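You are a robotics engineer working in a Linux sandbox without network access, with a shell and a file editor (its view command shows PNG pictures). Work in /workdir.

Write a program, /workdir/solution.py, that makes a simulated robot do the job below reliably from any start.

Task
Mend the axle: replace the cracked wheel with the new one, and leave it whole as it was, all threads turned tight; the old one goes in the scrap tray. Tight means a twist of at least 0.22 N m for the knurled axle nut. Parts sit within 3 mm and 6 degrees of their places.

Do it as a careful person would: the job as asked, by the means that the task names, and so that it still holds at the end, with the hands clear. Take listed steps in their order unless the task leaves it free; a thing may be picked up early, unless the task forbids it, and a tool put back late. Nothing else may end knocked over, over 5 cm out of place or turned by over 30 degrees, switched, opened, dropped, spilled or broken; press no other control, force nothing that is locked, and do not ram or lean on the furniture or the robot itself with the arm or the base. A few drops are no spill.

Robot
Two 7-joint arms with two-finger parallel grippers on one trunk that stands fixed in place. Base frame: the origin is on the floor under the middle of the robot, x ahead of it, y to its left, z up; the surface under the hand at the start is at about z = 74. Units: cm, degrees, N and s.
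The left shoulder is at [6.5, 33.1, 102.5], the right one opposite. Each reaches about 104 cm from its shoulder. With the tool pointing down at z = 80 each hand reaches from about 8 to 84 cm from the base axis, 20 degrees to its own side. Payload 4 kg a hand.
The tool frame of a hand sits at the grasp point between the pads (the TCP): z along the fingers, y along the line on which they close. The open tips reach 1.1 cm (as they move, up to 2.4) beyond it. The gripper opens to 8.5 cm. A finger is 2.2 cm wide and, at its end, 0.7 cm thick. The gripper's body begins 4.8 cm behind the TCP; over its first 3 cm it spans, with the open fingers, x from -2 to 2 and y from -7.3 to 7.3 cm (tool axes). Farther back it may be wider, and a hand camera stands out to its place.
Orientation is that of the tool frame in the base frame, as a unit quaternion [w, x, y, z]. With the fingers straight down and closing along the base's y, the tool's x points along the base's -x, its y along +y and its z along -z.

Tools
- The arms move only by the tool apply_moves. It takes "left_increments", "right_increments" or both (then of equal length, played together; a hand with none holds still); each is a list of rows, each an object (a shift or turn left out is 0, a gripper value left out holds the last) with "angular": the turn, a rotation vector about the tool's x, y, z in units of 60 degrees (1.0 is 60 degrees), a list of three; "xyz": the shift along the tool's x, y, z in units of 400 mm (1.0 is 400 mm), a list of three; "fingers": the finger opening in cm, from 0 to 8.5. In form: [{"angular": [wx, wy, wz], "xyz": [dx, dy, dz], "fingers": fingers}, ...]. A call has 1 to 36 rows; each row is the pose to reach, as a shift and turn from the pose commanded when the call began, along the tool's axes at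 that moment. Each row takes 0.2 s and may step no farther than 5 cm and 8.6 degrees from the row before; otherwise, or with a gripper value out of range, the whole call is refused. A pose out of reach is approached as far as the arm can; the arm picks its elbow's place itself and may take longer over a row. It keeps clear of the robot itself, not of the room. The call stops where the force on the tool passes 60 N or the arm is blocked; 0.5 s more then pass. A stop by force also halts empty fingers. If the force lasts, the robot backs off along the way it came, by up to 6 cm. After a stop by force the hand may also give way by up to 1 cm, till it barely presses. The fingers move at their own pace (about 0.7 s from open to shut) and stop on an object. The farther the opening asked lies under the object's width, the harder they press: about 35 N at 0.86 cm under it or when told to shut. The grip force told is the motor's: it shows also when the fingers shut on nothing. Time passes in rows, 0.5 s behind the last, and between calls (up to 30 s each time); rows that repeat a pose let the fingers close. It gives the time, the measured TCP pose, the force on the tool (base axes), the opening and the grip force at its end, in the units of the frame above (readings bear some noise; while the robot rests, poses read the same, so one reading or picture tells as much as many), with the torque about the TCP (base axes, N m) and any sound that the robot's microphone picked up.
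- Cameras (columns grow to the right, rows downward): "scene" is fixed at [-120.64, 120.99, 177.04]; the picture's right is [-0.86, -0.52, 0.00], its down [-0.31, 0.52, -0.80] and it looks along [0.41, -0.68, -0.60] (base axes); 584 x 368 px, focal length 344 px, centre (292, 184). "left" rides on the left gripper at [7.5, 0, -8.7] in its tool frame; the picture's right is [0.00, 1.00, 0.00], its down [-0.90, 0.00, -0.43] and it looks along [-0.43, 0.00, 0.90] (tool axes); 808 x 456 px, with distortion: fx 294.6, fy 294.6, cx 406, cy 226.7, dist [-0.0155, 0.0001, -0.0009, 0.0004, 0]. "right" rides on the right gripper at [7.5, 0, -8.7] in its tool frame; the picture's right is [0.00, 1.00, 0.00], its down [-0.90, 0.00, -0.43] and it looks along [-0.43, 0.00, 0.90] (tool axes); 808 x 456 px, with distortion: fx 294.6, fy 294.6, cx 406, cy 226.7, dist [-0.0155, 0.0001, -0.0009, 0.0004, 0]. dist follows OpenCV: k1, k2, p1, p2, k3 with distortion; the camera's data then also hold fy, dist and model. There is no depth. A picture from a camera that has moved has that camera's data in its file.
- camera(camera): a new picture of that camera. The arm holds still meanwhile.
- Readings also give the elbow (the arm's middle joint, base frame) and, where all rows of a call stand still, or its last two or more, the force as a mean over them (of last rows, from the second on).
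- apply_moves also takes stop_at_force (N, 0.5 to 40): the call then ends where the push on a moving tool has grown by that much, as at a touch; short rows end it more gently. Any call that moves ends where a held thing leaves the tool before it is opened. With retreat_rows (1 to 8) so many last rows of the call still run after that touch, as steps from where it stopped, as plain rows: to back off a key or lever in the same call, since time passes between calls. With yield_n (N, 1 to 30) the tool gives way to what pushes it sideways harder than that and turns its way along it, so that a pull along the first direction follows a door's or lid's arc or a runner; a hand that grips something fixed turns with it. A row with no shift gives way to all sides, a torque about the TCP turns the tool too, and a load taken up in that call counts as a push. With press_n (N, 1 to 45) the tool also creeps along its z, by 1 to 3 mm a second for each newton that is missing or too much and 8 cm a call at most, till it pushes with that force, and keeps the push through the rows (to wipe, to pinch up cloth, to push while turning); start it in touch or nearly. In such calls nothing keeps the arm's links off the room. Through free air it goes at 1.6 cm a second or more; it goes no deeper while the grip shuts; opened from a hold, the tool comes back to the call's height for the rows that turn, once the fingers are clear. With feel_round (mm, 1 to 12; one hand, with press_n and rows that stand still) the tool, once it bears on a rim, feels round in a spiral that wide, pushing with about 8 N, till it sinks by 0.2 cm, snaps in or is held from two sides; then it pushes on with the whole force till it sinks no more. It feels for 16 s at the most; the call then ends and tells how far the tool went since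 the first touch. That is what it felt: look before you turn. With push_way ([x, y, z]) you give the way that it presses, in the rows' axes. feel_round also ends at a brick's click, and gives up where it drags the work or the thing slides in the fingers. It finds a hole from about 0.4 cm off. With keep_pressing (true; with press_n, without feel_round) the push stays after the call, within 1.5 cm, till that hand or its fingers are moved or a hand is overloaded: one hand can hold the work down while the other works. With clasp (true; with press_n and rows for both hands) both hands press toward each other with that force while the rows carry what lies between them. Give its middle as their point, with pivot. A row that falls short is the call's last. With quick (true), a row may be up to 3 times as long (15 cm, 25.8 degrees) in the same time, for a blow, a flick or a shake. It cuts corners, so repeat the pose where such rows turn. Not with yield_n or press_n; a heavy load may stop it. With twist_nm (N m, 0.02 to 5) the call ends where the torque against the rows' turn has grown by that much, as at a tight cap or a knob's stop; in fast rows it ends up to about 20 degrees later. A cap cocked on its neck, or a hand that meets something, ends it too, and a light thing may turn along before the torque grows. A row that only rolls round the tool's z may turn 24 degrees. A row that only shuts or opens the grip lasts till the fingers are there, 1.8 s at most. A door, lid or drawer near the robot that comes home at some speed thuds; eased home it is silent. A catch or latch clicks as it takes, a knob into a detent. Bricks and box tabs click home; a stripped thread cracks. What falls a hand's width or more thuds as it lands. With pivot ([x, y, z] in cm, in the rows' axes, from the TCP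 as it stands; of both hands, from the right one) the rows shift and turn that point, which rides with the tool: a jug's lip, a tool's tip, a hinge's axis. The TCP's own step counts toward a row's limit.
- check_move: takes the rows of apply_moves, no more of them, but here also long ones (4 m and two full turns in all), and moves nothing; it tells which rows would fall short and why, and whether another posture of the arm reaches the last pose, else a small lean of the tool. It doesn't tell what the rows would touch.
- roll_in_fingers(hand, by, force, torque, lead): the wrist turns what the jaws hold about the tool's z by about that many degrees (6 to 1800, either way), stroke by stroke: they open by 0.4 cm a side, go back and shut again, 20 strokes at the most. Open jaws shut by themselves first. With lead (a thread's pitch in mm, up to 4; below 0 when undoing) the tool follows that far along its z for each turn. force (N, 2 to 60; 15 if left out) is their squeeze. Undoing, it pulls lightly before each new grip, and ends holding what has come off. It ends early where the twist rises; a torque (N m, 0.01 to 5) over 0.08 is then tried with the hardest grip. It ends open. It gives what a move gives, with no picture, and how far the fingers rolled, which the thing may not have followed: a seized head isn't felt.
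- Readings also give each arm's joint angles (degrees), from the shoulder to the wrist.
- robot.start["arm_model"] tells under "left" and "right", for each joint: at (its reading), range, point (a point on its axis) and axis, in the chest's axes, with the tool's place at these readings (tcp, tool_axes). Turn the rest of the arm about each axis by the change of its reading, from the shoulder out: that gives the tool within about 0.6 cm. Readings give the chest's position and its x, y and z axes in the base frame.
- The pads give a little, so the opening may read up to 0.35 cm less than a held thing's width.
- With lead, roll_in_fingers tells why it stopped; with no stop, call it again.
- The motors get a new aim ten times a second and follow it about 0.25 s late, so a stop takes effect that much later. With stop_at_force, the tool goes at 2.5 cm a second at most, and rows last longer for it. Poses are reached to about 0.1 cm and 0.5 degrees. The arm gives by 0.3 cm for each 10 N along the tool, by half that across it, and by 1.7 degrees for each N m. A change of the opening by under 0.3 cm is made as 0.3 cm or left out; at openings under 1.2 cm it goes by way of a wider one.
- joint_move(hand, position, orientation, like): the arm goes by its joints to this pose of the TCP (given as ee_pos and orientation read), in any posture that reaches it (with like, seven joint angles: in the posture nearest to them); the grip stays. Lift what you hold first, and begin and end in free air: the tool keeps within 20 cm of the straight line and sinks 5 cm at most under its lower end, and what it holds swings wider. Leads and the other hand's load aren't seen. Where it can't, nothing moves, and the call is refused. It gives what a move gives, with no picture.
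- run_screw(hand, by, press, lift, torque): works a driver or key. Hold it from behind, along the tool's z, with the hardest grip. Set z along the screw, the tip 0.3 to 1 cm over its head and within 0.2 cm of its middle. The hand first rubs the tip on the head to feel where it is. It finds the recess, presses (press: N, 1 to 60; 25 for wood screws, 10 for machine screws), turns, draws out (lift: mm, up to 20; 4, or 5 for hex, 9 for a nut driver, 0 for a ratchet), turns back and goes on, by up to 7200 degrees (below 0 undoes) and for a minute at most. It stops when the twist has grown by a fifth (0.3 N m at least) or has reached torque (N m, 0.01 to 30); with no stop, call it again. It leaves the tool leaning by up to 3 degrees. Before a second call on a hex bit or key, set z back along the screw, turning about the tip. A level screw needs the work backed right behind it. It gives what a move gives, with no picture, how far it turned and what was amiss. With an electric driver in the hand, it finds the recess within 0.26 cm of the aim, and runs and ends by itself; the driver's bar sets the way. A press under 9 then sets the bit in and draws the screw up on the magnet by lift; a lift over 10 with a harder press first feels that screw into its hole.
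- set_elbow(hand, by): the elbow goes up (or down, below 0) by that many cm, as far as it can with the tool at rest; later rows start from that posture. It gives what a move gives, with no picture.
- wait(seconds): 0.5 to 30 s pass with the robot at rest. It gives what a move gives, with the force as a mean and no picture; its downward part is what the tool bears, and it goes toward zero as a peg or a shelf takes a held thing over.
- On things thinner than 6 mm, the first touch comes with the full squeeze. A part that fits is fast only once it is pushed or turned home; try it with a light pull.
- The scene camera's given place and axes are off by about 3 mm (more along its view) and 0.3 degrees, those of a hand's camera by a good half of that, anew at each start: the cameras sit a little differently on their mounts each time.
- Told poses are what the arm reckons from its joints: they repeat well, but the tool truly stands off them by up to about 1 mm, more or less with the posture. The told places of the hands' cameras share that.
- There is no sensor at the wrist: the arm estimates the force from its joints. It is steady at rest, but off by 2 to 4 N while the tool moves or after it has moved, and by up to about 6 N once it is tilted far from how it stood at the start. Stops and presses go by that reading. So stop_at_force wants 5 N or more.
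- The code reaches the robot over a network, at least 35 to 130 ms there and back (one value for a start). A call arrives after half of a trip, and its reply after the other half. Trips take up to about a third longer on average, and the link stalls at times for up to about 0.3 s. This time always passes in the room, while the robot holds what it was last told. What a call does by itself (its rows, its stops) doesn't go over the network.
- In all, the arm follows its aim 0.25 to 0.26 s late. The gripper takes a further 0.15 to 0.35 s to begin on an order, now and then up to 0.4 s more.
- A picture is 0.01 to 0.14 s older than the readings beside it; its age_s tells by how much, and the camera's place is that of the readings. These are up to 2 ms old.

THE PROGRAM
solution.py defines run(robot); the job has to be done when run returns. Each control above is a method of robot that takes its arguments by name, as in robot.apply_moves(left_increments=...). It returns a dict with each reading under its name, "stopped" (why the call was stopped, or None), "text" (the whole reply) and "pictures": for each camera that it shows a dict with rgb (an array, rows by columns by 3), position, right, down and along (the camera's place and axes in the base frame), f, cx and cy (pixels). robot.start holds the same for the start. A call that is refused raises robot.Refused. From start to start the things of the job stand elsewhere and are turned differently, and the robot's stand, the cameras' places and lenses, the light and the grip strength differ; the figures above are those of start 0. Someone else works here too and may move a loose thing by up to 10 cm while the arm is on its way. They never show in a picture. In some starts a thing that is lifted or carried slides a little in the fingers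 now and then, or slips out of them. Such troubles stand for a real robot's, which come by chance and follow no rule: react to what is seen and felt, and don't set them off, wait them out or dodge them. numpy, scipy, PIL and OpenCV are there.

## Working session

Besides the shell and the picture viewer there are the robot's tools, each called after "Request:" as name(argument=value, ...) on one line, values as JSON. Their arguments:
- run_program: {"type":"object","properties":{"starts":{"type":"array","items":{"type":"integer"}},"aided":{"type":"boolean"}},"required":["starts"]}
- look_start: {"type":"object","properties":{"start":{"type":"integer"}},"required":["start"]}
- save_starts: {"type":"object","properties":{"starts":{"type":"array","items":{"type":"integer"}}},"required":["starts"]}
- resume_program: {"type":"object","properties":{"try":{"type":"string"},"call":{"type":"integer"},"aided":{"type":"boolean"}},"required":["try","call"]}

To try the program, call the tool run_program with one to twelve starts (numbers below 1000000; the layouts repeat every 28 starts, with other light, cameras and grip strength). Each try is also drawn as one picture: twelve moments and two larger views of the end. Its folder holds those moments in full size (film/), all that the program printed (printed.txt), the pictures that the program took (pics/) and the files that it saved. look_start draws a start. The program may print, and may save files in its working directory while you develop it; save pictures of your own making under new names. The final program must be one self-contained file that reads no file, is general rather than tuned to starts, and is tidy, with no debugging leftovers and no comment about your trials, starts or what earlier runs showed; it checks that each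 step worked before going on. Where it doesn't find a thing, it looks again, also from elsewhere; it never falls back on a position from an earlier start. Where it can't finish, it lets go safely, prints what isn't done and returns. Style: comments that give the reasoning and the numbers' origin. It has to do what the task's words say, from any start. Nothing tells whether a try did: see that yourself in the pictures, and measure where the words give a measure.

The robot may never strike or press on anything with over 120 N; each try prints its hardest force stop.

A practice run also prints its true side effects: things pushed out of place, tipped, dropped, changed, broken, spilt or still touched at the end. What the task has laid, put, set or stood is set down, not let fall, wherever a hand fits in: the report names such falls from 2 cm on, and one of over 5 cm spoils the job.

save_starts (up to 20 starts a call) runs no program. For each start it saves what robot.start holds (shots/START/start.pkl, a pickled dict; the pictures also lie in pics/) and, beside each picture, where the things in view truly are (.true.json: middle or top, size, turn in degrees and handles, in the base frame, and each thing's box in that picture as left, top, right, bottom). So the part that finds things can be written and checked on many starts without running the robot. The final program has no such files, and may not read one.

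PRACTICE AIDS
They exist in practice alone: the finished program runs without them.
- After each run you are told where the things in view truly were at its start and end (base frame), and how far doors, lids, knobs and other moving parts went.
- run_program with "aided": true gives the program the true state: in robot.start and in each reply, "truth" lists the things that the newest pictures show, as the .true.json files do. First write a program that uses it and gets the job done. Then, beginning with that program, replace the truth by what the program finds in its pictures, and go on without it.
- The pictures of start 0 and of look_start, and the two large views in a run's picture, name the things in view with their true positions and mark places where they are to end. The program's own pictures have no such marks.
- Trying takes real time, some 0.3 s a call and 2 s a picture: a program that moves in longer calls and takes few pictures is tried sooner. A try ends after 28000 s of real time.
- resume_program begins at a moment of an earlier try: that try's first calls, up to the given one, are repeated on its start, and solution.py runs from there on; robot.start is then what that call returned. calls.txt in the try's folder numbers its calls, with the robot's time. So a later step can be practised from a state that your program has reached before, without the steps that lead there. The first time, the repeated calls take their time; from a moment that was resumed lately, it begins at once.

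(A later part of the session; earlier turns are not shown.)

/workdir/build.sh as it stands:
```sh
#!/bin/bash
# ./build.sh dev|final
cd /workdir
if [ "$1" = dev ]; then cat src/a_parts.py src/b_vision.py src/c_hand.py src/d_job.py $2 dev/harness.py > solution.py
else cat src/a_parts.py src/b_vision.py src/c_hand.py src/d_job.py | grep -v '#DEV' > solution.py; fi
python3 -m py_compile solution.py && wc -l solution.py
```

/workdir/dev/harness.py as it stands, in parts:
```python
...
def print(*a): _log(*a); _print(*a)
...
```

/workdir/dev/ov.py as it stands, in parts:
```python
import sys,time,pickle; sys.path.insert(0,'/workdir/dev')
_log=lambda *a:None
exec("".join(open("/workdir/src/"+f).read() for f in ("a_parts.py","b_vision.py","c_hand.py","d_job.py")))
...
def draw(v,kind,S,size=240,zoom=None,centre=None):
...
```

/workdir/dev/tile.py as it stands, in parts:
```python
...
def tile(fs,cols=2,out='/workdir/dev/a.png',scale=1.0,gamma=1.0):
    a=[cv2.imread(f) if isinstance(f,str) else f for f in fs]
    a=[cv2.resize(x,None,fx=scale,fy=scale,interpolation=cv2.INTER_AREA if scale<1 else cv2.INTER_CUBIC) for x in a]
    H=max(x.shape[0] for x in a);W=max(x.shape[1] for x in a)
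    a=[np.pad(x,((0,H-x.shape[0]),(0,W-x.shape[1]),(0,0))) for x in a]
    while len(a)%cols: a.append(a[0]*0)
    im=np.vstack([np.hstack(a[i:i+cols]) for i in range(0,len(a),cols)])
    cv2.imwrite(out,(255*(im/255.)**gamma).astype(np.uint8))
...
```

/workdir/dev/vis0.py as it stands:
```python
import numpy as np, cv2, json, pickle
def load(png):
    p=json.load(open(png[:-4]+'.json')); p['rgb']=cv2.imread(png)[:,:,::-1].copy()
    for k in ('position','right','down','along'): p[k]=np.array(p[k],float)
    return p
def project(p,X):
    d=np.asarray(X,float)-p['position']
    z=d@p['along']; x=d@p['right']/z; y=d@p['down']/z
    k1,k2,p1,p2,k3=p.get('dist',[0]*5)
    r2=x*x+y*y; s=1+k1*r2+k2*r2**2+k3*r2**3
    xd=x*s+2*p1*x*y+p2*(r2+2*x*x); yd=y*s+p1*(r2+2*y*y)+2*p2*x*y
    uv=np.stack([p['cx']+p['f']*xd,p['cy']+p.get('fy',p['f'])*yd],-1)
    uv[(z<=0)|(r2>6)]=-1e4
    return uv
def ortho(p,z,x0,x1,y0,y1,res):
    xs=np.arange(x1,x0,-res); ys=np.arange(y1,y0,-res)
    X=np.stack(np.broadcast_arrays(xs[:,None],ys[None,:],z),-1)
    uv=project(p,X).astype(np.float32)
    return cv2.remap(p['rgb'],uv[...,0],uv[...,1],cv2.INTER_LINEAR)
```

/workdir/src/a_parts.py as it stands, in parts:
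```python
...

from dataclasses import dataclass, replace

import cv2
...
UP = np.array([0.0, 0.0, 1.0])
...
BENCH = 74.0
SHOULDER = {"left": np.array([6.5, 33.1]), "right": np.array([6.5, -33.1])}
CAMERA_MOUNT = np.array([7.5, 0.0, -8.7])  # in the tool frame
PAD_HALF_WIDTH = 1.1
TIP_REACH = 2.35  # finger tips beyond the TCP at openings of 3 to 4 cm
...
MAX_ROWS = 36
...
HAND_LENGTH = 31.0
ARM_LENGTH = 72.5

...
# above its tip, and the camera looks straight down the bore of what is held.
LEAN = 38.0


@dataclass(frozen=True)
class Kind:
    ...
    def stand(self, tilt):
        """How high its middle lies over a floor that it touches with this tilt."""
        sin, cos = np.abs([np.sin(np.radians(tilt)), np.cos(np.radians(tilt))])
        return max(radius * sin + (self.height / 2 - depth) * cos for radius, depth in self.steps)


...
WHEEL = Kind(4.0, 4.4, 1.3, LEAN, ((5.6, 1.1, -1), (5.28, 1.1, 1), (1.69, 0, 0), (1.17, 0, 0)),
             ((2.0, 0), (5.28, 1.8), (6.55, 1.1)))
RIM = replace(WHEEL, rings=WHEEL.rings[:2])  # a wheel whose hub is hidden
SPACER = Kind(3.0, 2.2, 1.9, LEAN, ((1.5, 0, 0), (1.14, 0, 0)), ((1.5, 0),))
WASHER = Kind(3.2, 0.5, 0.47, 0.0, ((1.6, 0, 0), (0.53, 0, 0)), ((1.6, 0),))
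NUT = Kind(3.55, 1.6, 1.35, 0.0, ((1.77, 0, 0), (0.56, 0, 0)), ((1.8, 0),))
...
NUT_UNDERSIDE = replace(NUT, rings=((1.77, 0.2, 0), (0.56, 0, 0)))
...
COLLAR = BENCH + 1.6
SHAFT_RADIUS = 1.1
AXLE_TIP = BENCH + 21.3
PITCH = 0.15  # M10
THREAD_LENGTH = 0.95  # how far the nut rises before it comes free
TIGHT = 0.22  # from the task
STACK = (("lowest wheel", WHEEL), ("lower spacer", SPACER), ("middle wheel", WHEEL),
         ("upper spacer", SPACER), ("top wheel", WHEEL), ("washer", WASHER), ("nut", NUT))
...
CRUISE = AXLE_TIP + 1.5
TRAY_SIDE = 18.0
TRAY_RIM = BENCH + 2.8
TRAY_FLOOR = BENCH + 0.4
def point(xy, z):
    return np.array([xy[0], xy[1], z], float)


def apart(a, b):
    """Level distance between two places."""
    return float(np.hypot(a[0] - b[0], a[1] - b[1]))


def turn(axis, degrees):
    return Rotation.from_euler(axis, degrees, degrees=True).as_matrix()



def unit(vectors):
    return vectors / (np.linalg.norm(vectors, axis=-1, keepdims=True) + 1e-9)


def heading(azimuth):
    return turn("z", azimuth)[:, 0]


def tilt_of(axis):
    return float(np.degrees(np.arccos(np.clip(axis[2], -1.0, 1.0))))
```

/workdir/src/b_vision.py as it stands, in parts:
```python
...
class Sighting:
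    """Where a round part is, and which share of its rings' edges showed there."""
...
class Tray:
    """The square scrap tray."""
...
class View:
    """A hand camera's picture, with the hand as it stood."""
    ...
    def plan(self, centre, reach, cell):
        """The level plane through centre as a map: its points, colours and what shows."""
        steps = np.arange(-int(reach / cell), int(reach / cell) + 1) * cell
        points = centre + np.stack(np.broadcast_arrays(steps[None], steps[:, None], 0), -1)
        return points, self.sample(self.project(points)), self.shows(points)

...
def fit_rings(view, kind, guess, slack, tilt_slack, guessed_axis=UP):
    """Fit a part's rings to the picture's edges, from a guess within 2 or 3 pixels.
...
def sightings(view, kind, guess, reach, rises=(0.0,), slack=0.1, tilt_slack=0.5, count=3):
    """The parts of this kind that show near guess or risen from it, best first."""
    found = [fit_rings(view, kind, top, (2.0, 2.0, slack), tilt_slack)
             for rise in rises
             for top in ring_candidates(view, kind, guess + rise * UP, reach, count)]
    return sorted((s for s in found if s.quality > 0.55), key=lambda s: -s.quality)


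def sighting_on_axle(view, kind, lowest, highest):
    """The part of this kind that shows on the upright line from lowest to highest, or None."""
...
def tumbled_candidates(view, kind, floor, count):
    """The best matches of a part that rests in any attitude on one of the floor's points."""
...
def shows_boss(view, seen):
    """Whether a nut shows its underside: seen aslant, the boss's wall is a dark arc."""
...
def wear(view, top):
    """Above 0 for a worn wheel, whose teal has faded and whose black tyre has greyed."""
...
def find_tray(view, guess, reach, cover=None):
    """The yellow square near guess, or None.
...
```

Request:
run_program(starts=[0])

```text
start 0: the program ran to its end; ended at 0 s after 3 calls; force stops 0; side effects: none; picture: runs/020_start0/film.png
truly, at the start (base frame, cm): wheel middle [60.0, 17.0, 77.8], turned -90.0 degrees; wheel middle [50.6, 36.4, 76.2], turned 62.0 degrees; wheel middle [60.0, 17.0, 91.0], turned -90.0 degrees; brass axle washer middle [60.0, 17.0, 93.4], turned -90.0 degrees; knurled axle nut middle [60.0, 17.0, 94.5], turned -90.0 degrees; cracked wheel middle [60.0, 17.0, 84.4], turned -90.0 degrees; scrap tray top [81.0, -13.6, 74.4], turned -117.0 degrees
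truly, at the end (base frame, cm): wheel middle [60.0, 17.0, 77.8], turned -90.0 degrees; wheel middle [50.6, 36.4, 76.2], turned 62.0 degrees; wheel middle [60.0, 17.0, 91.0], turned -90.0 degrees; brass axle washer middle [60.0, 17.0, 93.4], turned -90.0 degrees; knurled axle nut middle [60.0, 17.0, 94.5], turned -90.0 degrees; cracked wheel middle [60.0, 17.0, 84.4], turned -90.0 degrees; scrap tray top [81.0, -13.6, 74.4], turned -117.0 degrees
{'stopped': None, 'text': 'every row is in reach', 'every row is in reach': ''}
{'stopped': None, 'text': 'left hand would fall short: row 2 (row 2: joint 6 at its end (1 is at the shoulder); short by 35.9 cm and 0.0 degrees; no clear posture reaches the last pose from here)', 'left hand would fall short': 'row 2 (row 2: joint 6 at its end (1 is at the shoulder); short by 35.9 cm and 0.0 degrees; no clear posture reaches the last pose from here)'}
{'stopped': None, 'text': 'left hand would fall short: row 1 (row 1: joint 4 at its end (1 is at the shoulder); short by 4.5 cm and 66.0 degrees; no clear posture reaches the last pose from here; it does with the tool turned by [-13.0, 0.0, 7.0] degrees about the base axes)', 'left hand would fall short': 'row 1 (row 1: joint 4 at its end (1 is at the shoulder); short by 4.5 cm and 66.0 degrees; no clear posture reaches the last pose from here; it does with the tool turned by [-13.0, 0.0, 7.0] degrees about the base axes)'}
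calls 3 real 1
```

```bash
cd /workdir; python3 - <<'EOF'
p='src/a_parts.py'; s=open(p).read()
s=s.replace('''SHOULDER = {"left": np.array([6.5, 33.1]), "right": np.array([6.5, -33.1])}''','''SHOULDER = {"left": np.array([6.5, 33.1, 102.5]), "right": np.array([6.5, -33.1, 102.5])}''')
s=s.replace('ARM_LENGTH = 72.5','ARM_LENGTH = 72.7')
s=s.replace('''from dataclasses import dataclass, replace
''','''from dataclasses import dataclass, field, replace
from itertools import product
''')
s=s.replace('''LEAN = 38.0
''','''LEAN = 38.0
# Beyond these leans the camera or the box opposite to it comes within 3 cm of the bench.
LEAN_RANGE = (-25.0, 55.0)
''')
s+='''

def azimuth_of(vector):
    return float(np.degrees(np.arctan2(vector[1], vector[0])))
'''
open(p,'w').write(s)
EOF
cat > src/c_hand.py <<'EOF'


# ---------------------------------------------------------------- moving


class Setback(Exception):
    """A step went wrong in a way that a fresh look and another try may mend."""


class Slip(Setback):
    """The held part has left the fingers."""


class Halt(Exception):
    """The job can't go on."""


def attitude(azimuth, lean=0.0, roll=0.0):
    """Tool axes: fingers down and leaning toward azimuth, with the camera on that side."""
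    return turn("z", azimuth) @ turn("y", -lean) @ np.diag([1.0, -1.0, -1.0]) @ turn("z", roll)


def rotation_between(axes, other):
    """The rotation vector from one attitude to another, in the first one's axes."""
    return np.degrees(Rotation.from_matrix(axes.T @ other).as_rotvec())


def row(shift=(0, 0, 0), swing=(0, 0, 0), **fingers):
    """A row of apply_moves from cm and degrees."""
    return {"xyz": [float(s) / 40 for s in shift],
            "angular": [float(s) / 60 for s in swing], **fingers}


def hand_shape(opening):
    """Points that fill the hand, in the tool frame.

    The boxes are read off the other hand's pictures of it, with 1.5 mm added at the
    fingers and 5 mm behind them.
    """
    pad = opening / 2
    boxes = (((-1.25, 1.25), (pad - 0.15, pad + 0.9), (1.0, TIP_REACH)),  # finger tip
             ((-1.25, 1.25), (pad - 0.15, pad + 1.35), (-2.0, 1.0)),  # finger
             ((-2.4, 2.4), (pad, pad + 3.6), (-4.5, -2.0)),  # knuckle
             ((-2.4, 2.4), (0.0, 7.3), (-9.0, -4.5)),  # palm
             ((-5.8, 10.5), (0.0, 2.5), (-12.0, -7.9)),  # camera, and the box opposite
             ((-4.2, 4.2), (0.0, 4.2), (-20.0, -9.0)),  # wrist
             ((4.2, 8.3), (0.0, 5.0), (-17.0, -13.0)))  # module on the wrist
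    half = np.array([corner for box in boxes for corner in product(
        *(np.linspace(low, high, int(high - low) + 2) for low, high in box))])
    return np.vstack([half, half * (1, -1, 1)])


class Hand:
    """One arm, its latest readings, and how a part sits or is to sit in its fingers."""

    def __init__(self, robot, side):
        self.robot = robot
        self.side = side
        self.shoulder = SHOULDER[side]
        self.outward = 1 if side == "left" else -1
        # The camera's true place less its told one, in tool axes: upright, and leaning.
        self.trim = [np.zeros(3), np.zeros(3)]
        self.holding = False
        self.knocks = 0
        self.expect(WHEEL)
        self.read(robot.start)

    def expect(self, kind):
        """Assume the usual hold of this kind: the pads' lowest point on its axis."""
        self.kind = kind
        self.lean = kind.lean  # at which the part is upright
        self.gap = kind.width + 1.6  # passes the part by 8 mm a side
        lowest = np.array([-PAD_HALF_WIDTH if kind.lean else 0.0, 0.0, TIP_REACH])
        self.hold = lowest + kind.bite * attitude(0, kind.lean).T @ UP  # its top, in tool axes

    @property
    def top(self):
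        """The middle of the held part's top."""
        return self.position + self.axes @ self.hold

    @property
    def leaning(self):
        return self.lean > LEAN / 2

    def read(self, reply):
        def reading(name):
            return np.array(reply[f"{self.side}_{name}"], float)

        self.position = reading("ee_pos")
        self.axes = Rotation.from_quat(np.roll(reading("orientation"), -1)).as_matrix()
        self.opening = float(reading("gripper_width"))
        self.torque = reading("torque")
        self.stopped = reply.get("stopped")

    def play(self, rows, **options):
        self.read(self.robot.apply_moves(**{f"{self.side}_increments": rows}, **options))
        if self.holding and self.opening < self.kind.width - 0.5:
            self.holding = False
            raise Slip("it slipped out of the fingers")

    def look(self):
        picture = self.robot.camera(camera=self.side)["pictures"][self.side]
        return View(picture, self.axes, self.opening, self.trim[int(self.leaning)])

    def facing(self, place, roll=0.0):
        """The attitude for work at a place, which holds the part as upright as it can."""
        # A leaning hand in line with its forearm locks the wrist, so it points a little
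        # aside: more where the elbow would fold up, and not at all near full reach.
        aside = np.interp(apart(place, self.shoulder), [40, 50, 80, 88], [40, 20, 20, 0])
        azimuth = azimuth_of(place[:2] - self.shoulder[:2]) + self.outward * aside * self.leaning
        return attitude(azimuth, np.clip(self.lean, *LEAN_RANGE), roll)

    def overreach(self, position, axes):
        """How far a pose lies too far out, as a level vector."""
        wrist = position - HAND_LENGTH * axes[:, 2] - self.shoulder
        room = np.sqrt(ARM_LENGTH ** 2 - wrist[2] ** 2)
        return unit(point(wrist, 0)) * max(0.0, np.hypot(*wrist[:2]) - room)

    def aloft(self, position, axes):
        """The TCP's place for travel over a position, drawn in where that is out of reach."""
        if self.holding:
            axis = axes @ attitude(0, self.lean).T @ UP
            middle = axes @ self.hold - axis * self.kind.height / 2
            hang = max(self.kind.stand(tilt_of(axis)) - middle[2], TIP_REACH)
        else:
            hang = TIP_REACH + THREAD_LENGTH  # a loose nut may sit on the axle's tip
        position = point(position, CRUISE + hang)
        return position - self.overreach(position, axes)

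    def reaches(self, poses):
        """Whether the arm can go through these poses in turn."""
        rows = [row(self.axes.T @ (position - self.position), rotation_between(self.axes, axes))
                for position, axes in poses]
        return "fall short" not in self.robot.check_move(**{f"{self.side}_increments": rows})["text"]

    def go(self, position, axes=None, **fingers):
        """Through free air in a straight line, easing in and out."""
        shift = self.axes.T @ (position - self.position)
        swing = np.zeros(3) if axes is None else rotation_between(self.axes, axes)
        # The eased path peaks at 1.5 times its mean speed; a row may be 5 cm and 8.6 degrees.
        count = int(1.5 * max(np.linalg.norm(shift) / 4.8, np.linalg.norm(swing) / 8.3)) + 2
        times = np.arange(1, count + 1) / count
        self.play([row(shift * s, swing * s, **fingers) for s in times ** 2 * (3 - 2 * times)])
        if self.stopped:
            self.knocks += 1
            raise (Setback if self.knocks < 3 else Halt)(f"the {self.side} arm was {self.stopped}")
        if np.linalg.norm(position - self.position) > 1.0:
            raise Setback(f"the {self.side} arm doesn't reach there")

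    def bring(self, top, axes=None):
        """Like go, for the held part's top."""
        self.go(top - (self.axes if axes is None else axes) @ self.hold, axes)

    def rise(self):
        above = self.aloft(self.position, self.axes)
        if self.position[2] < above[2] - 0.5:
            self.go(above)

    def settle(self, top):
        """Take out the millimetre by which the joints' friction leaves a move short."""
        for _ in range(2):
            if np.linalg.norm(top - self.top) < 0.06:
                return
            self.play([row(self.axes.T @ (top - self.top))] * 2)

    def feel_to(self, top, force=6.0, step=0.4):
        """Bring the held part's top there slowly, or till it touches. Gives the way left."""
        touches = 0
        for _ in range(6):
            way = self.axes.T @ (top - self.top)
            length = np.linalg.norm(way)
            count = min(int(length / step) + 1, MAX_ROWS)
            self.play([row(way * k / count) for k in range(1, count + 1)], stop_at_force=force)
            left = float(np.linalg.norm(top - self.top))
            # The force reading wanders by some newtons on the way: a real touch repeats.
            touches = touches + 1 if length - left < 0.3 else 1
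            if not self.stopped or left < 0.5 or touches == 2:
                break
        return left

    def roll(self, degrees, fingers, lead=0.0):
        """Set the fingers, then roll the wrist and advance by lead."""
        # Faster than 65 degrees a second, the whole arm swings to help the wrist.
        count = int(np.ceil(abs(degrees) / 13))
        self.play([row(fingers=fingers)]
                  + [row((0, 0, lead * k / count), (0, 0, degrees * k / count))
                     for k in range(1, count + 1)])
        if self.stopped:
            raise Setback(f"the wrist was {self.stopped}")

    def shut(self):
        self.play([row(fingers=0.0)])

    def release(self):
        self.holding = False
        self.play([row(fingers=self.gap)])

    def gauge(self, view):
        """Measure how the part sits in the fingers, since it may have slid or pivoted."""
        # Only a wheel is large enough to tell its distance and tilt well.
        slack, tilt_slack = (0.5, 5.0) if self.kind is WHEEL else (0.1, 2.0)
        seen = sightings(view, self.kind, self.top, 1.5, (0.0, -0.5), slack, tilt_slack)
        _log('gauge',np.round(self.top,2),[(np.round(s.top,2).tolist(),round(s.quality,2),round(tilt_of(s.axis),1)) for s in seen])#DEV
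        if not seen:
            raise Setback("it doesn't show in the fingers as it should")
        self.hold = self.axes.T @ (seen[0].top - self.position)
        x, _, z = self.axes.T @ seen[0].axis
        self.lean = float(np.degrees(np.arctan2(x, -z)))
        if abs(self.lean - self.kind.lean) > 7.0:
            raise Setback("it has tipped in the fingers")
EOF
cat > src/d_job.py <<'EOF'


# ---------------------------------------------------------------- the job

# Places of the left TCP for a wide view, mirrored for the right one.
LOOKOUTS = ((42, 25, 112), (52, 18, 116), (36, 38, 112), (34, 18, 122))
REST = (28, 50, 115)  # out of the other arm's way
STROKE = 110.0  # the wrist rolls this far to either side before the elbow has to swing
HOVER = 5.0  # over the bench, this clears a wheel that someone may have moved there


@dataclass(eq=False)
class Part:
    name: str
    kind: Kind
    seat: float  # height of its top when it sits on the axle
    top: np.ndarray  # where it was last seen or left
    axis: np.ndarray = field(default_factory=UP.copy)  # out of its top
    astray: bool = False  # it may be anywhere near top
    dropped: bool = False  # it has fallen at some time
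    tried: list = field(default_factory=list)  # attitudes that failed since it was last held

    @property
    def middle(self):
        return self.top - self.axis * self.kind.height / 2

    @property
    def faces(self):
        """What it may look like from above."""
        return (NUT, NUT_UNDERSIDE) if self.kind is NUT and self.dropped else (self.kind,)

    def note(self, view, seen):
        """Take over its place from a sighting."""
        self.top, self.axis, self.astray = seen.top, seen.axis, False
        if self.kind is NUT and self.dropped and shows_boss(view, seen):
            self.top, self.axis = seen.top - seen.axis * NUT.height, -seen.axis


class Job:
    def __init__(self, robot):
        self.left, self.right = Hand(robot, "left"), Hand(robot, "right")
        self.working = self.left
        self.axle = self.tray = self.spare = self.view = None
        self.stack = []
        self.blocked = []  # places where something was found in the way
        self.tight = False
        self.to_do = ["take off what sits on the cracked wheel", "scrap the cracked wheel",
                      "fit the new wheel", "build up the stack", "make sure that the nut is tight"]

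    # ------------------------------------------------------------ the bench

    def nearest_hand(self, place):
        return min((self.left, self.right), key=lambda hand: apart(hand.shoulder, place))

    def on_axle(self, top):
        return apart(top, self.axle) < 0.7

    def over_axle(self, kind):
        return point(self.axle, CRUISE + kind.height)

    def others(self, part):
        return [other for other in (*self.stack, self.spare) if other is not part]

    def relief(self, points, without=None):
        """Height of the bench, or of what is known to stand on it, under these points."""
        x, y = points[..., 0] - self.axle[0], points[..., 1] - self.axle[1]
        # The leaflet, a steep tent 27 cm high, begins 17 cm or more behind the axle.
        heights = BENCH + np.clip(2.6 * (x - 17), 0, 27) * (y > -7)
        beyond = self.tray.beyond(points)
        heights = np.select([beyond < -1, beyond < 0.3], [TRAY_FLOOR, TRAY_RIM], heights)
        for part in self.others(without):
            if part.astray:
                continue
            radius = np.linalg.norm(points[..., :2] - part.middle[:2], axis=-1)
            summit = part.middle[2] + part.kind.stand(tilt_of(part.axis))
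            heights = np.maximum(heights, np.select(
                [radius < outer for outer, _ in part.kind.steps],
                [summit - depth for _, depth in part.kind.steps], BENCH))
        return np.where(np.hypot(x, y) < SHAFT_RADIUS, np.maximum(heights, AXLE_TIP), heights)

    def intrusion(self, shape, position, axes, without=None):
        """How much higher the hand would have to be to clear all that."""
        points = position + shape @ axes.T
        return float(np.max(self.relief(points, without) - points[:, 2]))

    def handy(self, hand, part):
        """Whether a part lies so that this hand can take it in the usual way."""
        if self.on_axle(part.top):
            return True
        hand.expect(part.kind)
        axes = hand.facing(part.top)
        position = part.top - axes @ hand.hold
        return (tilt_of(part.axis) < 6 and len(part.tried) < 2
                and not hand.overreach(position, axes).any()
                and self.intrusion(hand_shape(hand.gap), position, axes, part) < 0.15)

    def parked(self, part):
        return (apart(part.top, self.axle) > 14 and part.top[2] < BENCH + part.kind.height + 0.3
                and self.handy(self.nearest_hand(self.axle), part))

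    def scrapped(self, part):
        return (self.tray.beyond(part.top) < 0.7 - WHEEL.radius and tilt_of(part.axis) < 6
                and part.top[2] < TRAY_FLOOR + WHEEL.height + 0.6)

    def seated(self, part):
        return self.on_axle(part.top) and abs(part.top[2] - part.seat) < 0.3

    def free_place(self, hand, part):
        """A place on the bare bench before the axle, with room for the hand round it."""
        x, y = np.meshgrid(np.arange(-32.0, -5.0), np.arange(-30.0, 31.0))
        places = self.axle + np.stack([x.ravel(), y.ravel()], 1)

        def distance(place):
            return np.linalg.norm(places - place[:2], axis=1)

        def crowding(place, room):
            return np.maximum(0.0, room - distance(place))

        # A leaning hand has its wrist 19 cm nearer to the shoulder than an upright one, so
        # the upright parts go close by. Neither arm should reach far across the trunk.
        shoulder = hand.shoulder
        nearest, farthest = (47, 68) if part.kind.lean else (33, 42)
        if abs(hand.lean - part.kind.lean) > 10:
            nearest, farthest = 47, 56
        across = hand.outward * (shoulder[1] - places[:, 1]) - (places[:, 0] - shoulder[0])
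        cost = (0.2 * distance(self.axle) + 3 * crowding(self.axle, 20)
                + 2 * crowding(shoulder, nearest) + np.maximum(0.0, distance(shoulder) - farthest)
                + 0.5 * np.maximum(0.0, across) + crowding(self.tray.middle, TRAY_SIDE + part.kind.radius))
        for place, radius in ([(other.top, other.kind.radius) for other in self.others(part)]
                              + [(place, WHEEL.radius) for place in self.blocked]):
            room = part.kind.radius + radius
            cost += 3 * crowding(place, room + 6) + 0.3 * crowding(place, room + 10)
        return places[np.argmin(cost)]

    # ------------------------------------------------------------ getting about

    def rest(self, hand):
        place = np.array(REST) * (1, hand.outward, 1)
        if apart(hand.position, place) > 2:
            hand.rise()
            hand.go(place, attitude(40 * hand.outward))

    def travel(self, hand, top, axes=None):
        """Bring the hand's hold to top, or as near above it as is clear."""
        self.rest(self.right if hand is self.left else self.left)
        self.working = hand
        axes = hand.facing(top) if axes is None else axes
        fingers = {} if hand.holding else {"fingers": hand.gap}
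        goal = top - axes @ hand.hold
        goal[2] += max(0.0, self.intrusion(hand_shape(hand.gap), goal, axes) + 0.5)
        swing = np.linalg.norm(rotation_between(hand.axes, axes))
        if apart(hand.position, goal) > 3 or (swing > 18 and not hand.holding):
            hand.rise()
            above = hand.aloft(goal, axes)
            if goal[2] < above[2] - 1:
                hand.go(above, axes, **fingers)
        if np.linalg.norm(goal - hand.position) > 0.2 or swing > 2:
            hand.go(goal, axes, **fingers)

    def look_from(self, eye):
        """A picture with a camera that looks down from about there."""
        hand = self.nearest_hand(eye)
        hand.expect(WHEEL)
        axes = hand.facing(eye)
        position = eye - axes @ CAMERA_MOUNT
        # Nearer than 40 cm to its shoulder, the leaning arm would have to fold too far.
        position += unit(point(eye - hand.shoulder, 0)) * max(0.0, 40 - apart(eye, hand.shoulder))
        self.travel(hand, position - hand.overreach(position, axes) + axes @ hand.hold, axes)
        return hand.look()

    # ------------------------------------------------------------ finding things

    def survey(self):
        """Find the axle, the spare and the tray."""
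        for hand in (self.left, self.right):
            # Half of the half turn that brings the camera to the front, the way the wrist can go.
            lookout = np.array(LOOKOUTS[0]) * (1, hand.outward, 1)
            hand.go((hand.position + lookout) / 2, attitude(0, 0, 90 * hand.outward))
            hand.go(lookout, attitude(0, LEAN))
        seats = COLLAR + np.cumsum([kind.height for _, kind in STACK])
        stacks, wheels = [], []
        for lookout in LOOKOUTS:
            for hand in (self.left, self.right):
                if lookout is not LOOKOUTS[0]:
                    hand.go(np.array(lookout) * (1, hand.outward, 1))
                view = hand.look()
                ahead = np.array([62.0, 12.0 * hand.outward])
                stacks += sightings(view, RIM, point(ahead, seats[-3]), 40, slack=0.3, count=6)
                wheels += sightings(view, WHEEL, point(ahead, BENCH + WHEEL.height), 40, count=6)
                if hand is self.right and self.tray is None:
                    self.tray = find_tray(view, ahead, 40)
            stacks.sort(key=lambda s: -s.quality)
            _log('survey',[(np.round(s.top,1).tolist(),round(s.quality,2)) for s in stacks+wheels],self.tray)#DEV
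            # The stack's lowest wheel looks much like one on the bench.
            loose = [s for s in wheels if stacks and apart(s.top, stacks[0].top) > 11]
            if loose and self.tray is not None:
                break
        else:
            raise Halt("the axle, the spare wheel or the tray isn't to be seen")
        self.axle = stacks[0].top[:2]
        self.stack = [Part(name, kind, seat, point(self.axle, seat))
                      for (name, kind), seat in zip(STACK, seats)]
        spare = max(loose, key=lambda s: s.quality)
        self.spare = Part("new wheel", WHEEL, np.nan, spare.top)

    def sight_top_wheel(self, hand, roll=0.0):
        """The top wheel as the hand's camera sees it from close above, and the hand's axes."""
        for lift in (0.0, 2.0, 4.0):
            self.travel(hand, self.over_axle(hand.kind) + lift * UP, hand.facing(self.axle, roll))
            seen = sightings(hand.look(), RIM, point(self.axle, self.stack[-3].seat), 3, slack=1.0)
            _log('sight',[(np.round(s.top,2).tolist(),round(s.quality,2)) for s in seen])#DEV
            if seen:
                return seen[0].top, hand.axes
        raise Halt("the top wheel doesn't show from close by")

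    def calibrate(self):
        """Fix the axle's place, and how far each camera sits off its told place.

        An error of the camera's place rolls with the wrist and the axle doesn't, so
        three views with different rolls tell the two apart.
        """
        near = self.nearest_hand(self.axle)
        leaning = {}
        for hand in sorted((self.left, self.right), key=lambda hand: hand is near):
            leaning[hand] = self.sight_top_wheel(hand)
            self.axle = leaning[hand][0][:2]
        near.expect(NUT)
        views = [self.sight_top_wheel(near, roll) for roll in (-STROKE, 0.0, STROKE)]
        height = self.stack[-3].seat
        terms = np.vstack([np.hstack([np.eye(3)[:, :2], -axes]) for _, axes in views])
        values = np.concatenate([top - height * UP for top, _ in views])
        solved = np.linalg.lstsq(terms, values, rcond=None)[0]
        _log('calib',solved.round(3),(terms@solved-values).round(2))#DEV
        self.axle = solved[:2]
        for hand, (top, axes) in leaning.items():
            hand.trim = [axes.T @ (point(self.axle, height) - top)] * 2
            _log('trim',hand.side,hand.trim[1].round(2))#DEV
        near.trim[0] = solved[2:]
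        for part in self.stack:
            part.top = point(self.axle, part.seat)

    def look_on_axle(self, hand, part):
        """Whether a part shows on the axle, at its seat or above."""
        hand.expect(part.kind)
        above = self.over_axle(part.kind)
        if part.kind is SPACER:
            # From straight above it looks like the hub that it stands on.
            above -= 9 * unit(point(above - hand.shoulder, 0))
        self.travel(hand, above)
        self.view = hand.look()
        seen = sighting_on_axle(self.view, part.kind, point(self.axle, part.seat),
                                AXLE_TIP + part.kind.height)
        _log('on axle',part.name,seen and (seen.top.round(2),round(seen.quality,2),round(tilt_of(seen.axis),1)))#DEV
        if seen:
            # A part that is about at its seat is on it.
            part.top = point(self.axle, seen.top[2] if seen.top[2] > part.seat + 0.3 else part.seat)
            part.axis, part.astray = UP, False
        return seen is not None

    def unclaimed(self, part, points):
        """Which of these points lie on the free bench and not on some other part's axis."""
        # The bench ends 42 cm before the axle and 55 cm to its right; racks with other
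        # rings stand from 45 cm to its left.
        offsets = points[..., :2] - self.axle
        free = np.all((offsets > (-42, -55)) & (offsets < (35, 42)), -1)
        for other in self.others(part):
            free &= np.linalg.norm(points[..., :2] - other.top[:2], axis=-1) > 2.5
        return free

    def flat_sightings(self, view, part, reach):
        """Where a part may be lying flat near its last place, best first."""
        slack, tilt_slack = (0.5, 4.0) if part.kind is WHEEL else (0.05, 0.5)
        floor = TRAY_FLOOR if self.tray.beyond(part.top) < 0 else BENCH
        found = [seen for kind in part.faces for seen in sightings(
            view, kind, point(part.top, floor + kind.height), reach, (0.0,), slack, tilt_slack, 6)]
        _log('flat',part.name,[(np.round(s.top,2).tolist(),round(s.quality,2),round(tilt_of(s.axis),1)) for s in found])#DEV
        return sorted((s for s in found if s.quality > 0.65 and self.unclaimed(part, s.top)),
                      key=lambda s: -s.quality)

    def tumbled_sightings(self, view, part, centre, reach, count):
        """Where a fallen part may be lying in any attitude, on the bench or on a wheel."""
        step = max(1.5 * (view.origin[2] - centre[2]) / view.picture["f"], 0.05 * part.kind.radius)
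        floor = view.plan(centre, reach, step)[0].reshape(-1, 3)
        floor[:, 2] = self.relief(floor, part)
        middles = floor + part.kind.height / 2 * UP
        shows = view.shows(middles) & self.unclaimed(part, floor)
        for share in np.arange(0.05, 0.7, 0.05):
            ray = middles + share * (view.origin - middles)
            shows &= self.relief(ray, part) < ray[:, 2]
        return tumbled_candidates(view, part.kind, floor[shows], count) if shows.any() else []

    def confirm(self, part, guess):
        """Whether a close look, from a side where its face shows, finds the part at a guess."""
        view = self.look_from(guess.top + 26 * unit(guess.axis + UP))
        found = [fit_rings(view, kind, near.top, (2.0, 2.0, 0.4), 10.0, near.axis)
                 for near in self.tumbled_sightings(view, part, guess.top, 3, 6) for kind in part.faces]
        _log('confirm',guess.top.round(1),guess.axis.round(2),round(guess.quality,2),'->',[(np.round(s.top,2).tolist(),s.axis.round(2).tolist(),round(s.quality,2)) for s in sorted(found,key=lambda s:-s.quality)[:3]])#DEV
        seen = max(found, key=lambda s: s.quality, default=None)
        if seen is None or seen.quality < 0.65 or not self.unclaimed(part, seen.top):
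            return False
        flat_height = self.relief(seen.top, part) + part.kind.height
        if tilt_of(seen.axis) < 10 and abs(seen.top[2] - flat_height) < 0.4:
            seen = Sighting(point(seen.top, flat_height), UP, seen.quality)
        part.note(view, seen)
        return True

    def search(self, part):
        """Look for a part from high above its last place, then from around it."""
        last = point(part.top, BENCH)
        part.astray = part.dropped = True
        if apart(last, self.axle) < 12 and self.look_on_axle(self.nearest_hand(self.axle), part):
            return
        refuted = []
        for offset in ((-7, 0), (-12, 15), (-12, -15), (6, 16), (6, -16), (-25, 0)):
            view = self.look_from(point(last[:2] + offset, BENCH + 42))
            for tumbled in (False, True):
                guesses = (self.tumbled_sightings(view, part, last, 32, 8) if tumbled
                           else self.flat_sightings(view, part, 32))
                _log('guesses',[(np.round(s.top,1).tolist(),s.axis.round(1).tolist(),round(s.quality,2)) for s in guesses])#DEV
                for guess in guesses:
                    if guess.quality > 0.25 and all(apart(guess.top, top) > 2 for top in refuted):
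                        if self.confirm(part, guess):
                            return
                        refuted.append(guess.top)
        raise Halt(f"the {part.name} isn't to be seen")

    def locate(self, hand, part):
        """Hover over a part with open fingers. Tells whether it shows about where it was."""
        if self.on_axle(part.top):
            return self.look_on_axle(hand, part)
        hand.expect(part.kind)
        for _ in range(3):
            self.travel(hand, part.top + HOVER * UP)
            self.view = hand.look()
            found = self.flat_sightings(self.view, part, 12)
            if not found:
                break
            moved = apart(found[0].top, part.top)
            part.note(self.view, found[0])
            if moved < 1.5:
                return True
        part.tried.append(hand.axes)
        return False

    # ------------------------------------------------------------ handling parts

    def grip(self, hand, part):
        """Lower the open fingers round a part and shut them."""
        top = part.top.copy()
        part.tried.append(hand.axes)
        for _ in range(3):
            if hand.feel_to(top, 8.0, 0.5) > 0.5:
                raise Setback("something is in the fingers' way")
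            hand.settle(top)
            hand.shut()
            error = hand.opening - part.kind.width
            if abs(error) < 0.3:
                hand.holding = True
                part.tried.clear()
                return
            hand.release()
            if part.kind is not WASHER:
                break
            # The washer is 5 mm thin: too wide is the hub under it, too narrow is above it.
            top[2] += 0.12 * np.sign(error)
        raise Setback("the fingers missed it")

    def take(self, hand, part):
        """Take a part that the hand has just looked at, and lift it off the axle if it is on it."""
        if not self.on_axle(part.top):
            self.grip(hand, part)
            return
        self.travel(hand, self.over_axle(part.kind), hand.facing(self.axle, STROKE * (part.kind is NUT)))
        self.grip(hand, part)
        if part.kind is NUT:
            self.undo_nut(hand, part)
        elif hand.feel_to(point(hand.top, CRUISE + part.kind.height), 15.0, 0.5) > 1.0:
            raise Setback("it jams on the axle")

    def set_down(self, hand, part, floor):
        """Lower the held part straight onto a floor and let go of it."""
        # Aiming 2 mm low makes sure of the touch; a part that has slid touches early.
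        if hand.feel_to(point(hand.top, floor + part.kind.height - 0.2), step=0.4) > 1.5:
            self.blocked.append(hand.top)
            raise Setback("something lies under it")
        part.top, part.axis = point(hand.top, floor + part.kind.height), UP
        # Half a turn takes two steps; after the first the part lies on its side.
        part.astray = abs(hand.lean - np.clip(hand.lean, *LEAN_RANGE)) > 60
        hand.release()

    def park(self, hand, part):
        self.travel(hand, point(self.free_place(hand, part), BENCH + HOVER + part.kind.height))
        self.set_down(hand, part, BENCH)

    def odd_grips(self, hand, part):
        """Ways to take a part that lies badly: cost, TCP, axes, opening and upright lean."""
        kind = part.kind
        # A spacer or a washer has no top; a wheel is taken by the end that shows.
        ends = (part.axis,) if kind in (NUT, WHEEL) else (part.axis, -part.axis)
        deepest = part.middle + (kind.height / 2 - kind.bite) * (part.axis if kind is WHEEL else UP)
        ahead = azimuth_of(part.top - hand.shoulder)
        for play in (1.6, 0.8):
            shape = hand_shape(kind.width + play)
            for aside, lean, end in product(range(-105, 106, 15), (*LEAN_RANGE, 0, 20, LEAN), ends):
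                axes = attitude(ahead + aside, lean)
                # The pads square up a part that is a little askew between them.
                askew = np.degrees(np.arcsin(abs(axes[:, 1] @ end)))
                upright = lean + np.degrees(np.arctan2(end @ heading(ahead + aside), end[2]))
                if askew > 20 or (kind is WHEEL and not -5 < upright < LEAN + 5):
                    continue
                unrighted = abs(upright - np.clip(upright, *LEAN_RANGE))
                repeats = sum(np.linalg.norm(rotation_between(axes, old)) < 25 for old in part.tried)
                for along in np.linspace(-1.0, 1.0, 5):
                    position = deepest - axes @ (along, 0.0, TIP_REACH)
                    lift = max(0.0, self.intrusion(shape, position, axes, part))
                    if lift < 0.35 * kind.bite and not hand.overreach(position, axes).any():
                        cost = (3 * lift / kind.bite + abs(along + lean / 50) + (1.6 - play)
                                + abs(aside) / 60 + abs(lean) / 100 + askew / 8 + unrighted / 10
                                + 3 * repeats)
                        yield cost, position + lift * UP, axes, kind.width + play, upright, end

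    def retrieve(self, part):
        """Take a part from where the usual grip won't do, and lay it down in the open."""
        for hand in sorted((self.left, self.right), key=lambda hand: apart(hand.shoulder, part.top)):
            self.travel(hand, point(part.top[:2] - (10, 0), CRUISE + WHEEL.height))
            hand.expect(part.kind)
            for cost, position, axes, gap, lean, end in sorted(self.odd_grips(hand, part),
                                                               key=lambda grip: grip[0])[:40]:
                if hand.reaches([(hand.aloft(position, axes), axes), (position, axes)]):
                    _log('odd grip',hand.side,round(cost,2),position.round(2),axes[:,2].round(2),axes[:,1].round(2),gap,round(lean))#DEV
                    part.top, part.axis = part.middle + end * part.kind.height / 2, end
                    hand.hold, hand.gap, hand.lean = axes.T @ (part.top - position), gap, lean
                    self.travel(hand, part.top + HOVER * UP, axes)
                    part.astray = True
                    self.grip(hand, part)
                    if hand.feel_to(hand.top + HOVER * UP, 15.0, 0.5) > 1.0:
                        raise Setback("it is caught under something")
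                    self.park(hand, part)
                    return
        raise Halt(f"neither hand can get at the {part.name}")

    def scrap(self, hand, part):
        """Set the held wheel down in the tray."""
        # Sideways first and then ahead, since the leaflet stands behind the axle.
        corner = (min(self.axle[0], self.tray.middle[0]), self.tray.middle[1])
        self.travel(hand, point(corner, BENCH + HOVER + WHEEL.height))
        # Just over the rim, the tray shows all round the wheel; from higher up, more of the bench.
        height = low = TRAY_RIM + WHEEL.height + 1.5
        for _ in range(5):
            hand.bring(point(self.tray.middle, height), hand.facing(self.tray.middle))
            view = hand.look()
            hand.gauge(view)
            tray = find_tray(view, self.tray.middle, 14 + height - low, cover=hand.top)
            _log('tray',tray)#DEV
            if tray is None:
                height += 4
                continue
            moved, self.tray = apart(tray.middle, self.tray.middle), tray
            if moved < 3 and height == low:
                hand.bring(point(tray.middle, low), hand.facing(tray.middle))
                self.set_down(hand, part, TRAY_FLOOR)
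                return
            height = low
        raise Halt("the tray isn't to be seen")

    def thread_on(self, hand, part):
        """Slide the held part down the axle onto its seat, or the nut onto the thread's start."""
        kind = part.kind
        rest = part.seat + (THREAD_LENGTH if kind is NUT else 0.0)
        above = point(self.axle, AXLE_TIP + kind.height + 0.6)
        self.travel(hand, self.over_axle(kind))
        for _ in range(3):
            hand.gauge(hand.look())
            hand.bring(above, hand.facing(self.axle))
            hand.settle(above)
            left = hand.feel_to(point(hand.top, rest - 0.2), step=0.4 if kind.lean else 0.2)
            if left > 0.5:
                hand.play([row()] * 2, press_n=8, feel_round=3, push_way=list(hand.axes.T @ -UP))
                left = hand.feel_to(point(hand.top, rest - 0.2), step=0.3)
            if left < 0.5:
                part.top, part.axis = point(self.axle, rest), UP
                return
            hand.feel_to(point(hand.top, CRUISE + kind.height), 15.0)
        raise Setback("it doesn't go onto the axle")

    def mount(self, hand, part):
        self.thread_on(hand, part)
        if part.kind is NUT:
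            self.tighten_nut(hand, part)
        hand.release()

    def let_go(self, part):
        """After a setback: end with empty fingers, clear of everything."""
        hand = self.working
        if hand.holding and self.on_axle(hand.top) and hand.top[2] < AXLE_TIP + part.kind.height:
            hand.feel_to(point(hand.top, part.seat))
            part.top, part.axis = point(self.axle, hand.top[2]), UP
        elif hand.holding:
            self.park(hand, part)
        hand.release()
        hand.rise()

    def move(self, hand, part, deliver, arrived):
        """Take a part and deliver it, until a look shows that it has arrived."""
        self.moving, upset = part, False
        # Two rounds do when all goes well; a fall costs up to five more.
        for _ in range(20):
            try:
                if upset:
                    self.let_go(part)
                    upset = False
                hovering = not part.astray and self.locate(hand, part)
                if not hovering:
                    self.search(part)
                if arrived(part):
                    return
                if not self.handy(hand, part):
                    self.retrieve(part)
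                elif hovering:
                    self.take(hand, part)
                    deliver(hand, part)
            except Setback as setback:
                print(f"{part.name}: {setback}")
                upset = True
                if isinstance(setback, Slip):
                    part.top, part.astray = self.working.top, True
        raise Halt(f"the {part.name} couldn't be put in its place")

    # ------------------------------------------------------------ the nut

    def undo_nut(self, hand, nut):
        """Unscrew the gripped nut and lift it off the axle."""
        self.tight = False
        to_rise = nut.seat + THREAD_LENGTH - nut.top[2]
        lead = PITCH * 2 * STROKE / 360
        # Its height is known to a millimetre only, so the pulls begin one stroke late.
        for stroke in range(int(to_rise / lead) + 6):
            hand.holding = False
            if stroke:
                hand.roll(2 * STROKE, fingers=hand.gap - 0.6)
            hand.roll(-2 * STROKE, fingers=0.0, lead=-lead if stroke * lead < to_rise else 0.0)
            hand.holding = stroke * lead > to_rise
            if hand.holding and hand.feel_to(point(hand.top, CRUISE + NUT.height), 8.0, 0.15) < 0.5:
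                return
        hand.holding = False
        raise Setback("it doesn't come off the thread")

    def twist(self, hand):
        """The torque that the nut bears while the hardest grip slips round it."""
        # One reading is off by 0.1 N m, and after a fast turn the pads have already relaxed.
        # So many short nudges are averaged, less the same nudges with open fingers.
        means = []
        for fingers in (0.0, hand.gap):
            hand.play([row(fingers=fingers)])
            torques = []
            for _ in range(7):
                hand.play([row(swing=(0, 0, 3))])
                torques.append(hand.torque[2])
            means.append(np.mean(torques[1:]))
        hand.roll(-42.0, hand.gap)
        return float(means[0] - means[1])

    def tighten_nut(self, hand, nut):
        """Screw the nut down from the thread's start and turn it tight."""
        hand.holding = False
        lead = PITCH * 2 * STROKE / 360
        hand.roll(STROKE, fingers=0.0, lead=lead / 2)
        hand.release()
        top = nut.top - lead / 2 * UP
        hand.expect(NUT)
        hand.settle(top)
        for stroke in range(int(THREAD_LENGTH / lead) + 1):
            hand.roll(-2 * STROKE, fingers=hand.gap - 0.6)
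            hand.roll(2 * STROKE, fingers=0.0, lead=lead if top[2] - stroke * lead > nut.seat else 0.0)
        hand.roll(-STROKE, fingers=hand.gap - 0.6)
        for _ in range(4):
            twist = self.twist(hand)
            print(f"nut: twist {twist:.2f} N m")
            self.tight = twist >= TIGHT
            if self.tight:
                return
            hand.roll(-STROKE, fingers=hand.gap - 0.6)
            hand.roll(2 * STROKE, fingers=0.0)
            hand.roll(-STROKE, fingers=hand.gap - 0.6)

    # ------------------------------------------------------------ all in order

    def mend(self):
        self.survey()
        self.calibrate()
        near = self.nearest_hand(self.axle)
        removed = []
        for part in self.stack[:1:-1]:
            if part.kind is WHEEL and self.locate(near, part) and wear(self.view, part.top) > 0:
                break
            self.move(near, part, self.park, self.parked)
            removed.append(part)
        else:
            raise Halt("neither of the wheels within reach looks cracked")
        self.to_do.pop(0)
        self.move(self.right, part, self.scrap, self.scrapped)
        self.to_do.pop(0)
        self.spare.seat = part.seat
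        self.move(self.left, self.spare, self.mount, self.seated)
        self.to_do.pop(0)
        for part in reversed(removed):
            self.move(near, part, self.mount, self.seated)
        self.to_do.pop(0)
        if not self.tight:
            raise Halt(f"the nut is down, but its twist reads under {TIGHT} N m")


def run(robot):
    job = Job(robot)
    trouble = (Halt, Setback, robot.Refused)
    try:
        job.mend()
        print("The axle is mended.")
    except trouble as reason:
        print(f"Stopped, since {reason}. Not done: {'; '.join(job.to_do)}.")
    try:
        if job.working.holding:
            job.let_go(job.moving)
        for hand in (job.left, job.right):
            job.rest(hand)
    except trouble as reason:
        print(f"The hands aren't clear, since {reason}.")
EOF
./build.sh dev
cat > dev/t_tumble.py <<'EOF'
import sys,glob,json,time; sys.path.insert(0,'/workdir/dev')
from ov import *
class R: start=pickle.load(open('/workdir/shots/0/start.pkl','rb'))
def mkjob(axle,spare,tray):
    job=Job(R); job.axle=np.array(axle[:2]); seats = COLLAR + np.cumsum([kind.height for _, kind in STACK])
    job.stack=[Part(name, kind, seat, point(job.axle,seat)) for (name, kind), seat in zip(STACK, seats)]
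    job.spare=Part('new wheel',WHEEL,np.nan,np.array(spare)); job.tray=Tray(np.array(tray[:2]),0)
    return job
if __name__=='__main__':
  ims=[]
  for s,idx,fs in ((10,-1,('116','118','120')),(12,-1,('081','083','085')),(1,-1,('081','083','085')),(7,-2,('099','101','103'))):
    r=json.load(open(f'/workdir/runs/016_start{s}/drops.json'))[-1]
    job=mkjob(r['axle'],[o[1] for o in r['others'] if o[0]=='new wheel'][0],r['tray'])
    part=job.stack[idx]; part.astray=part.dropped=True
    if idx==-2: job.stack[-1].top=np.array([51.4,10.4,75.6])
    c=np.array(r['o']['centre']); print(s,c,r['o']['tilt'])
    for f in fs:
        v=view(glob.glob(f'/workdir/runs/016_start{s}/pics/{f}_*.png')[0],5.6)
        t=time.time(); G=job.tumbled_sightings(v,part,point(job.axle,BENCH),32,8); t=time.time()-t
        print(' %.1fs'%t,[('%.1f'%np.linalg.norm(g.top-g.axis*part.kind.height/2-c),round(tilt_of(g.axis)),round(float(g.quality),2)) for g in G])
        F=sorted([fit_rings(v,k,n.top,(2,2,.4),10,n.axis) for n in job.tumbled_sightings(v,part,c,3,6) for k in part.faces],key=lambda s:-s.quality)
        print('     ',[((g.top-g.axis*part.kind.height/2-c).round(2).tolist(),round(tilt_of(g.axis)),round(float(g.quality),2)) for g in F[:3]], shows_boss(v,F[0]) if F else None)
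        ims.append(draw(v,part.kind,F,130,centre=c))
  tile(ims,6)
EOF
sed -i 's/^_log=lambda \*a:None/_log=lambda *a:print(*a) if a[0] in ("boss",) else None/' dev/ov.py; python3 dev/t_tumble.py
```

```text
1303 solution.py
10 [60.3  1.5 92.7] 162Traceback (most recent call last):
  File "/workdir/dev/t_tumble.py", line 19, in <module>
    t=time.time(); G=job.tumbled_sightings(v,part,point(job.axle,BENCH),32,8); t=time.time()-t
                     ~~~~~~~~~~~~~~~~~~~~~^^^^^^^^^^^^^^^^^^^^^^^^^^^^^^^^^^^
  File "<string>", line 928, in tumbled_sightings
  File "<string>", line 361, in tumbled_candidates
cv2.error: OpenCV(4.12.0) /io/opencv/modules/imgproc/src/imgwarp.cpp:1713: error: (-215:Assertion failed) dst.cols < SHRT_MAX && dst.rows < SHRT_MAX && src.cols < SHRT_MAX && src.rows < SHRT_MAX in function 'remap'
```

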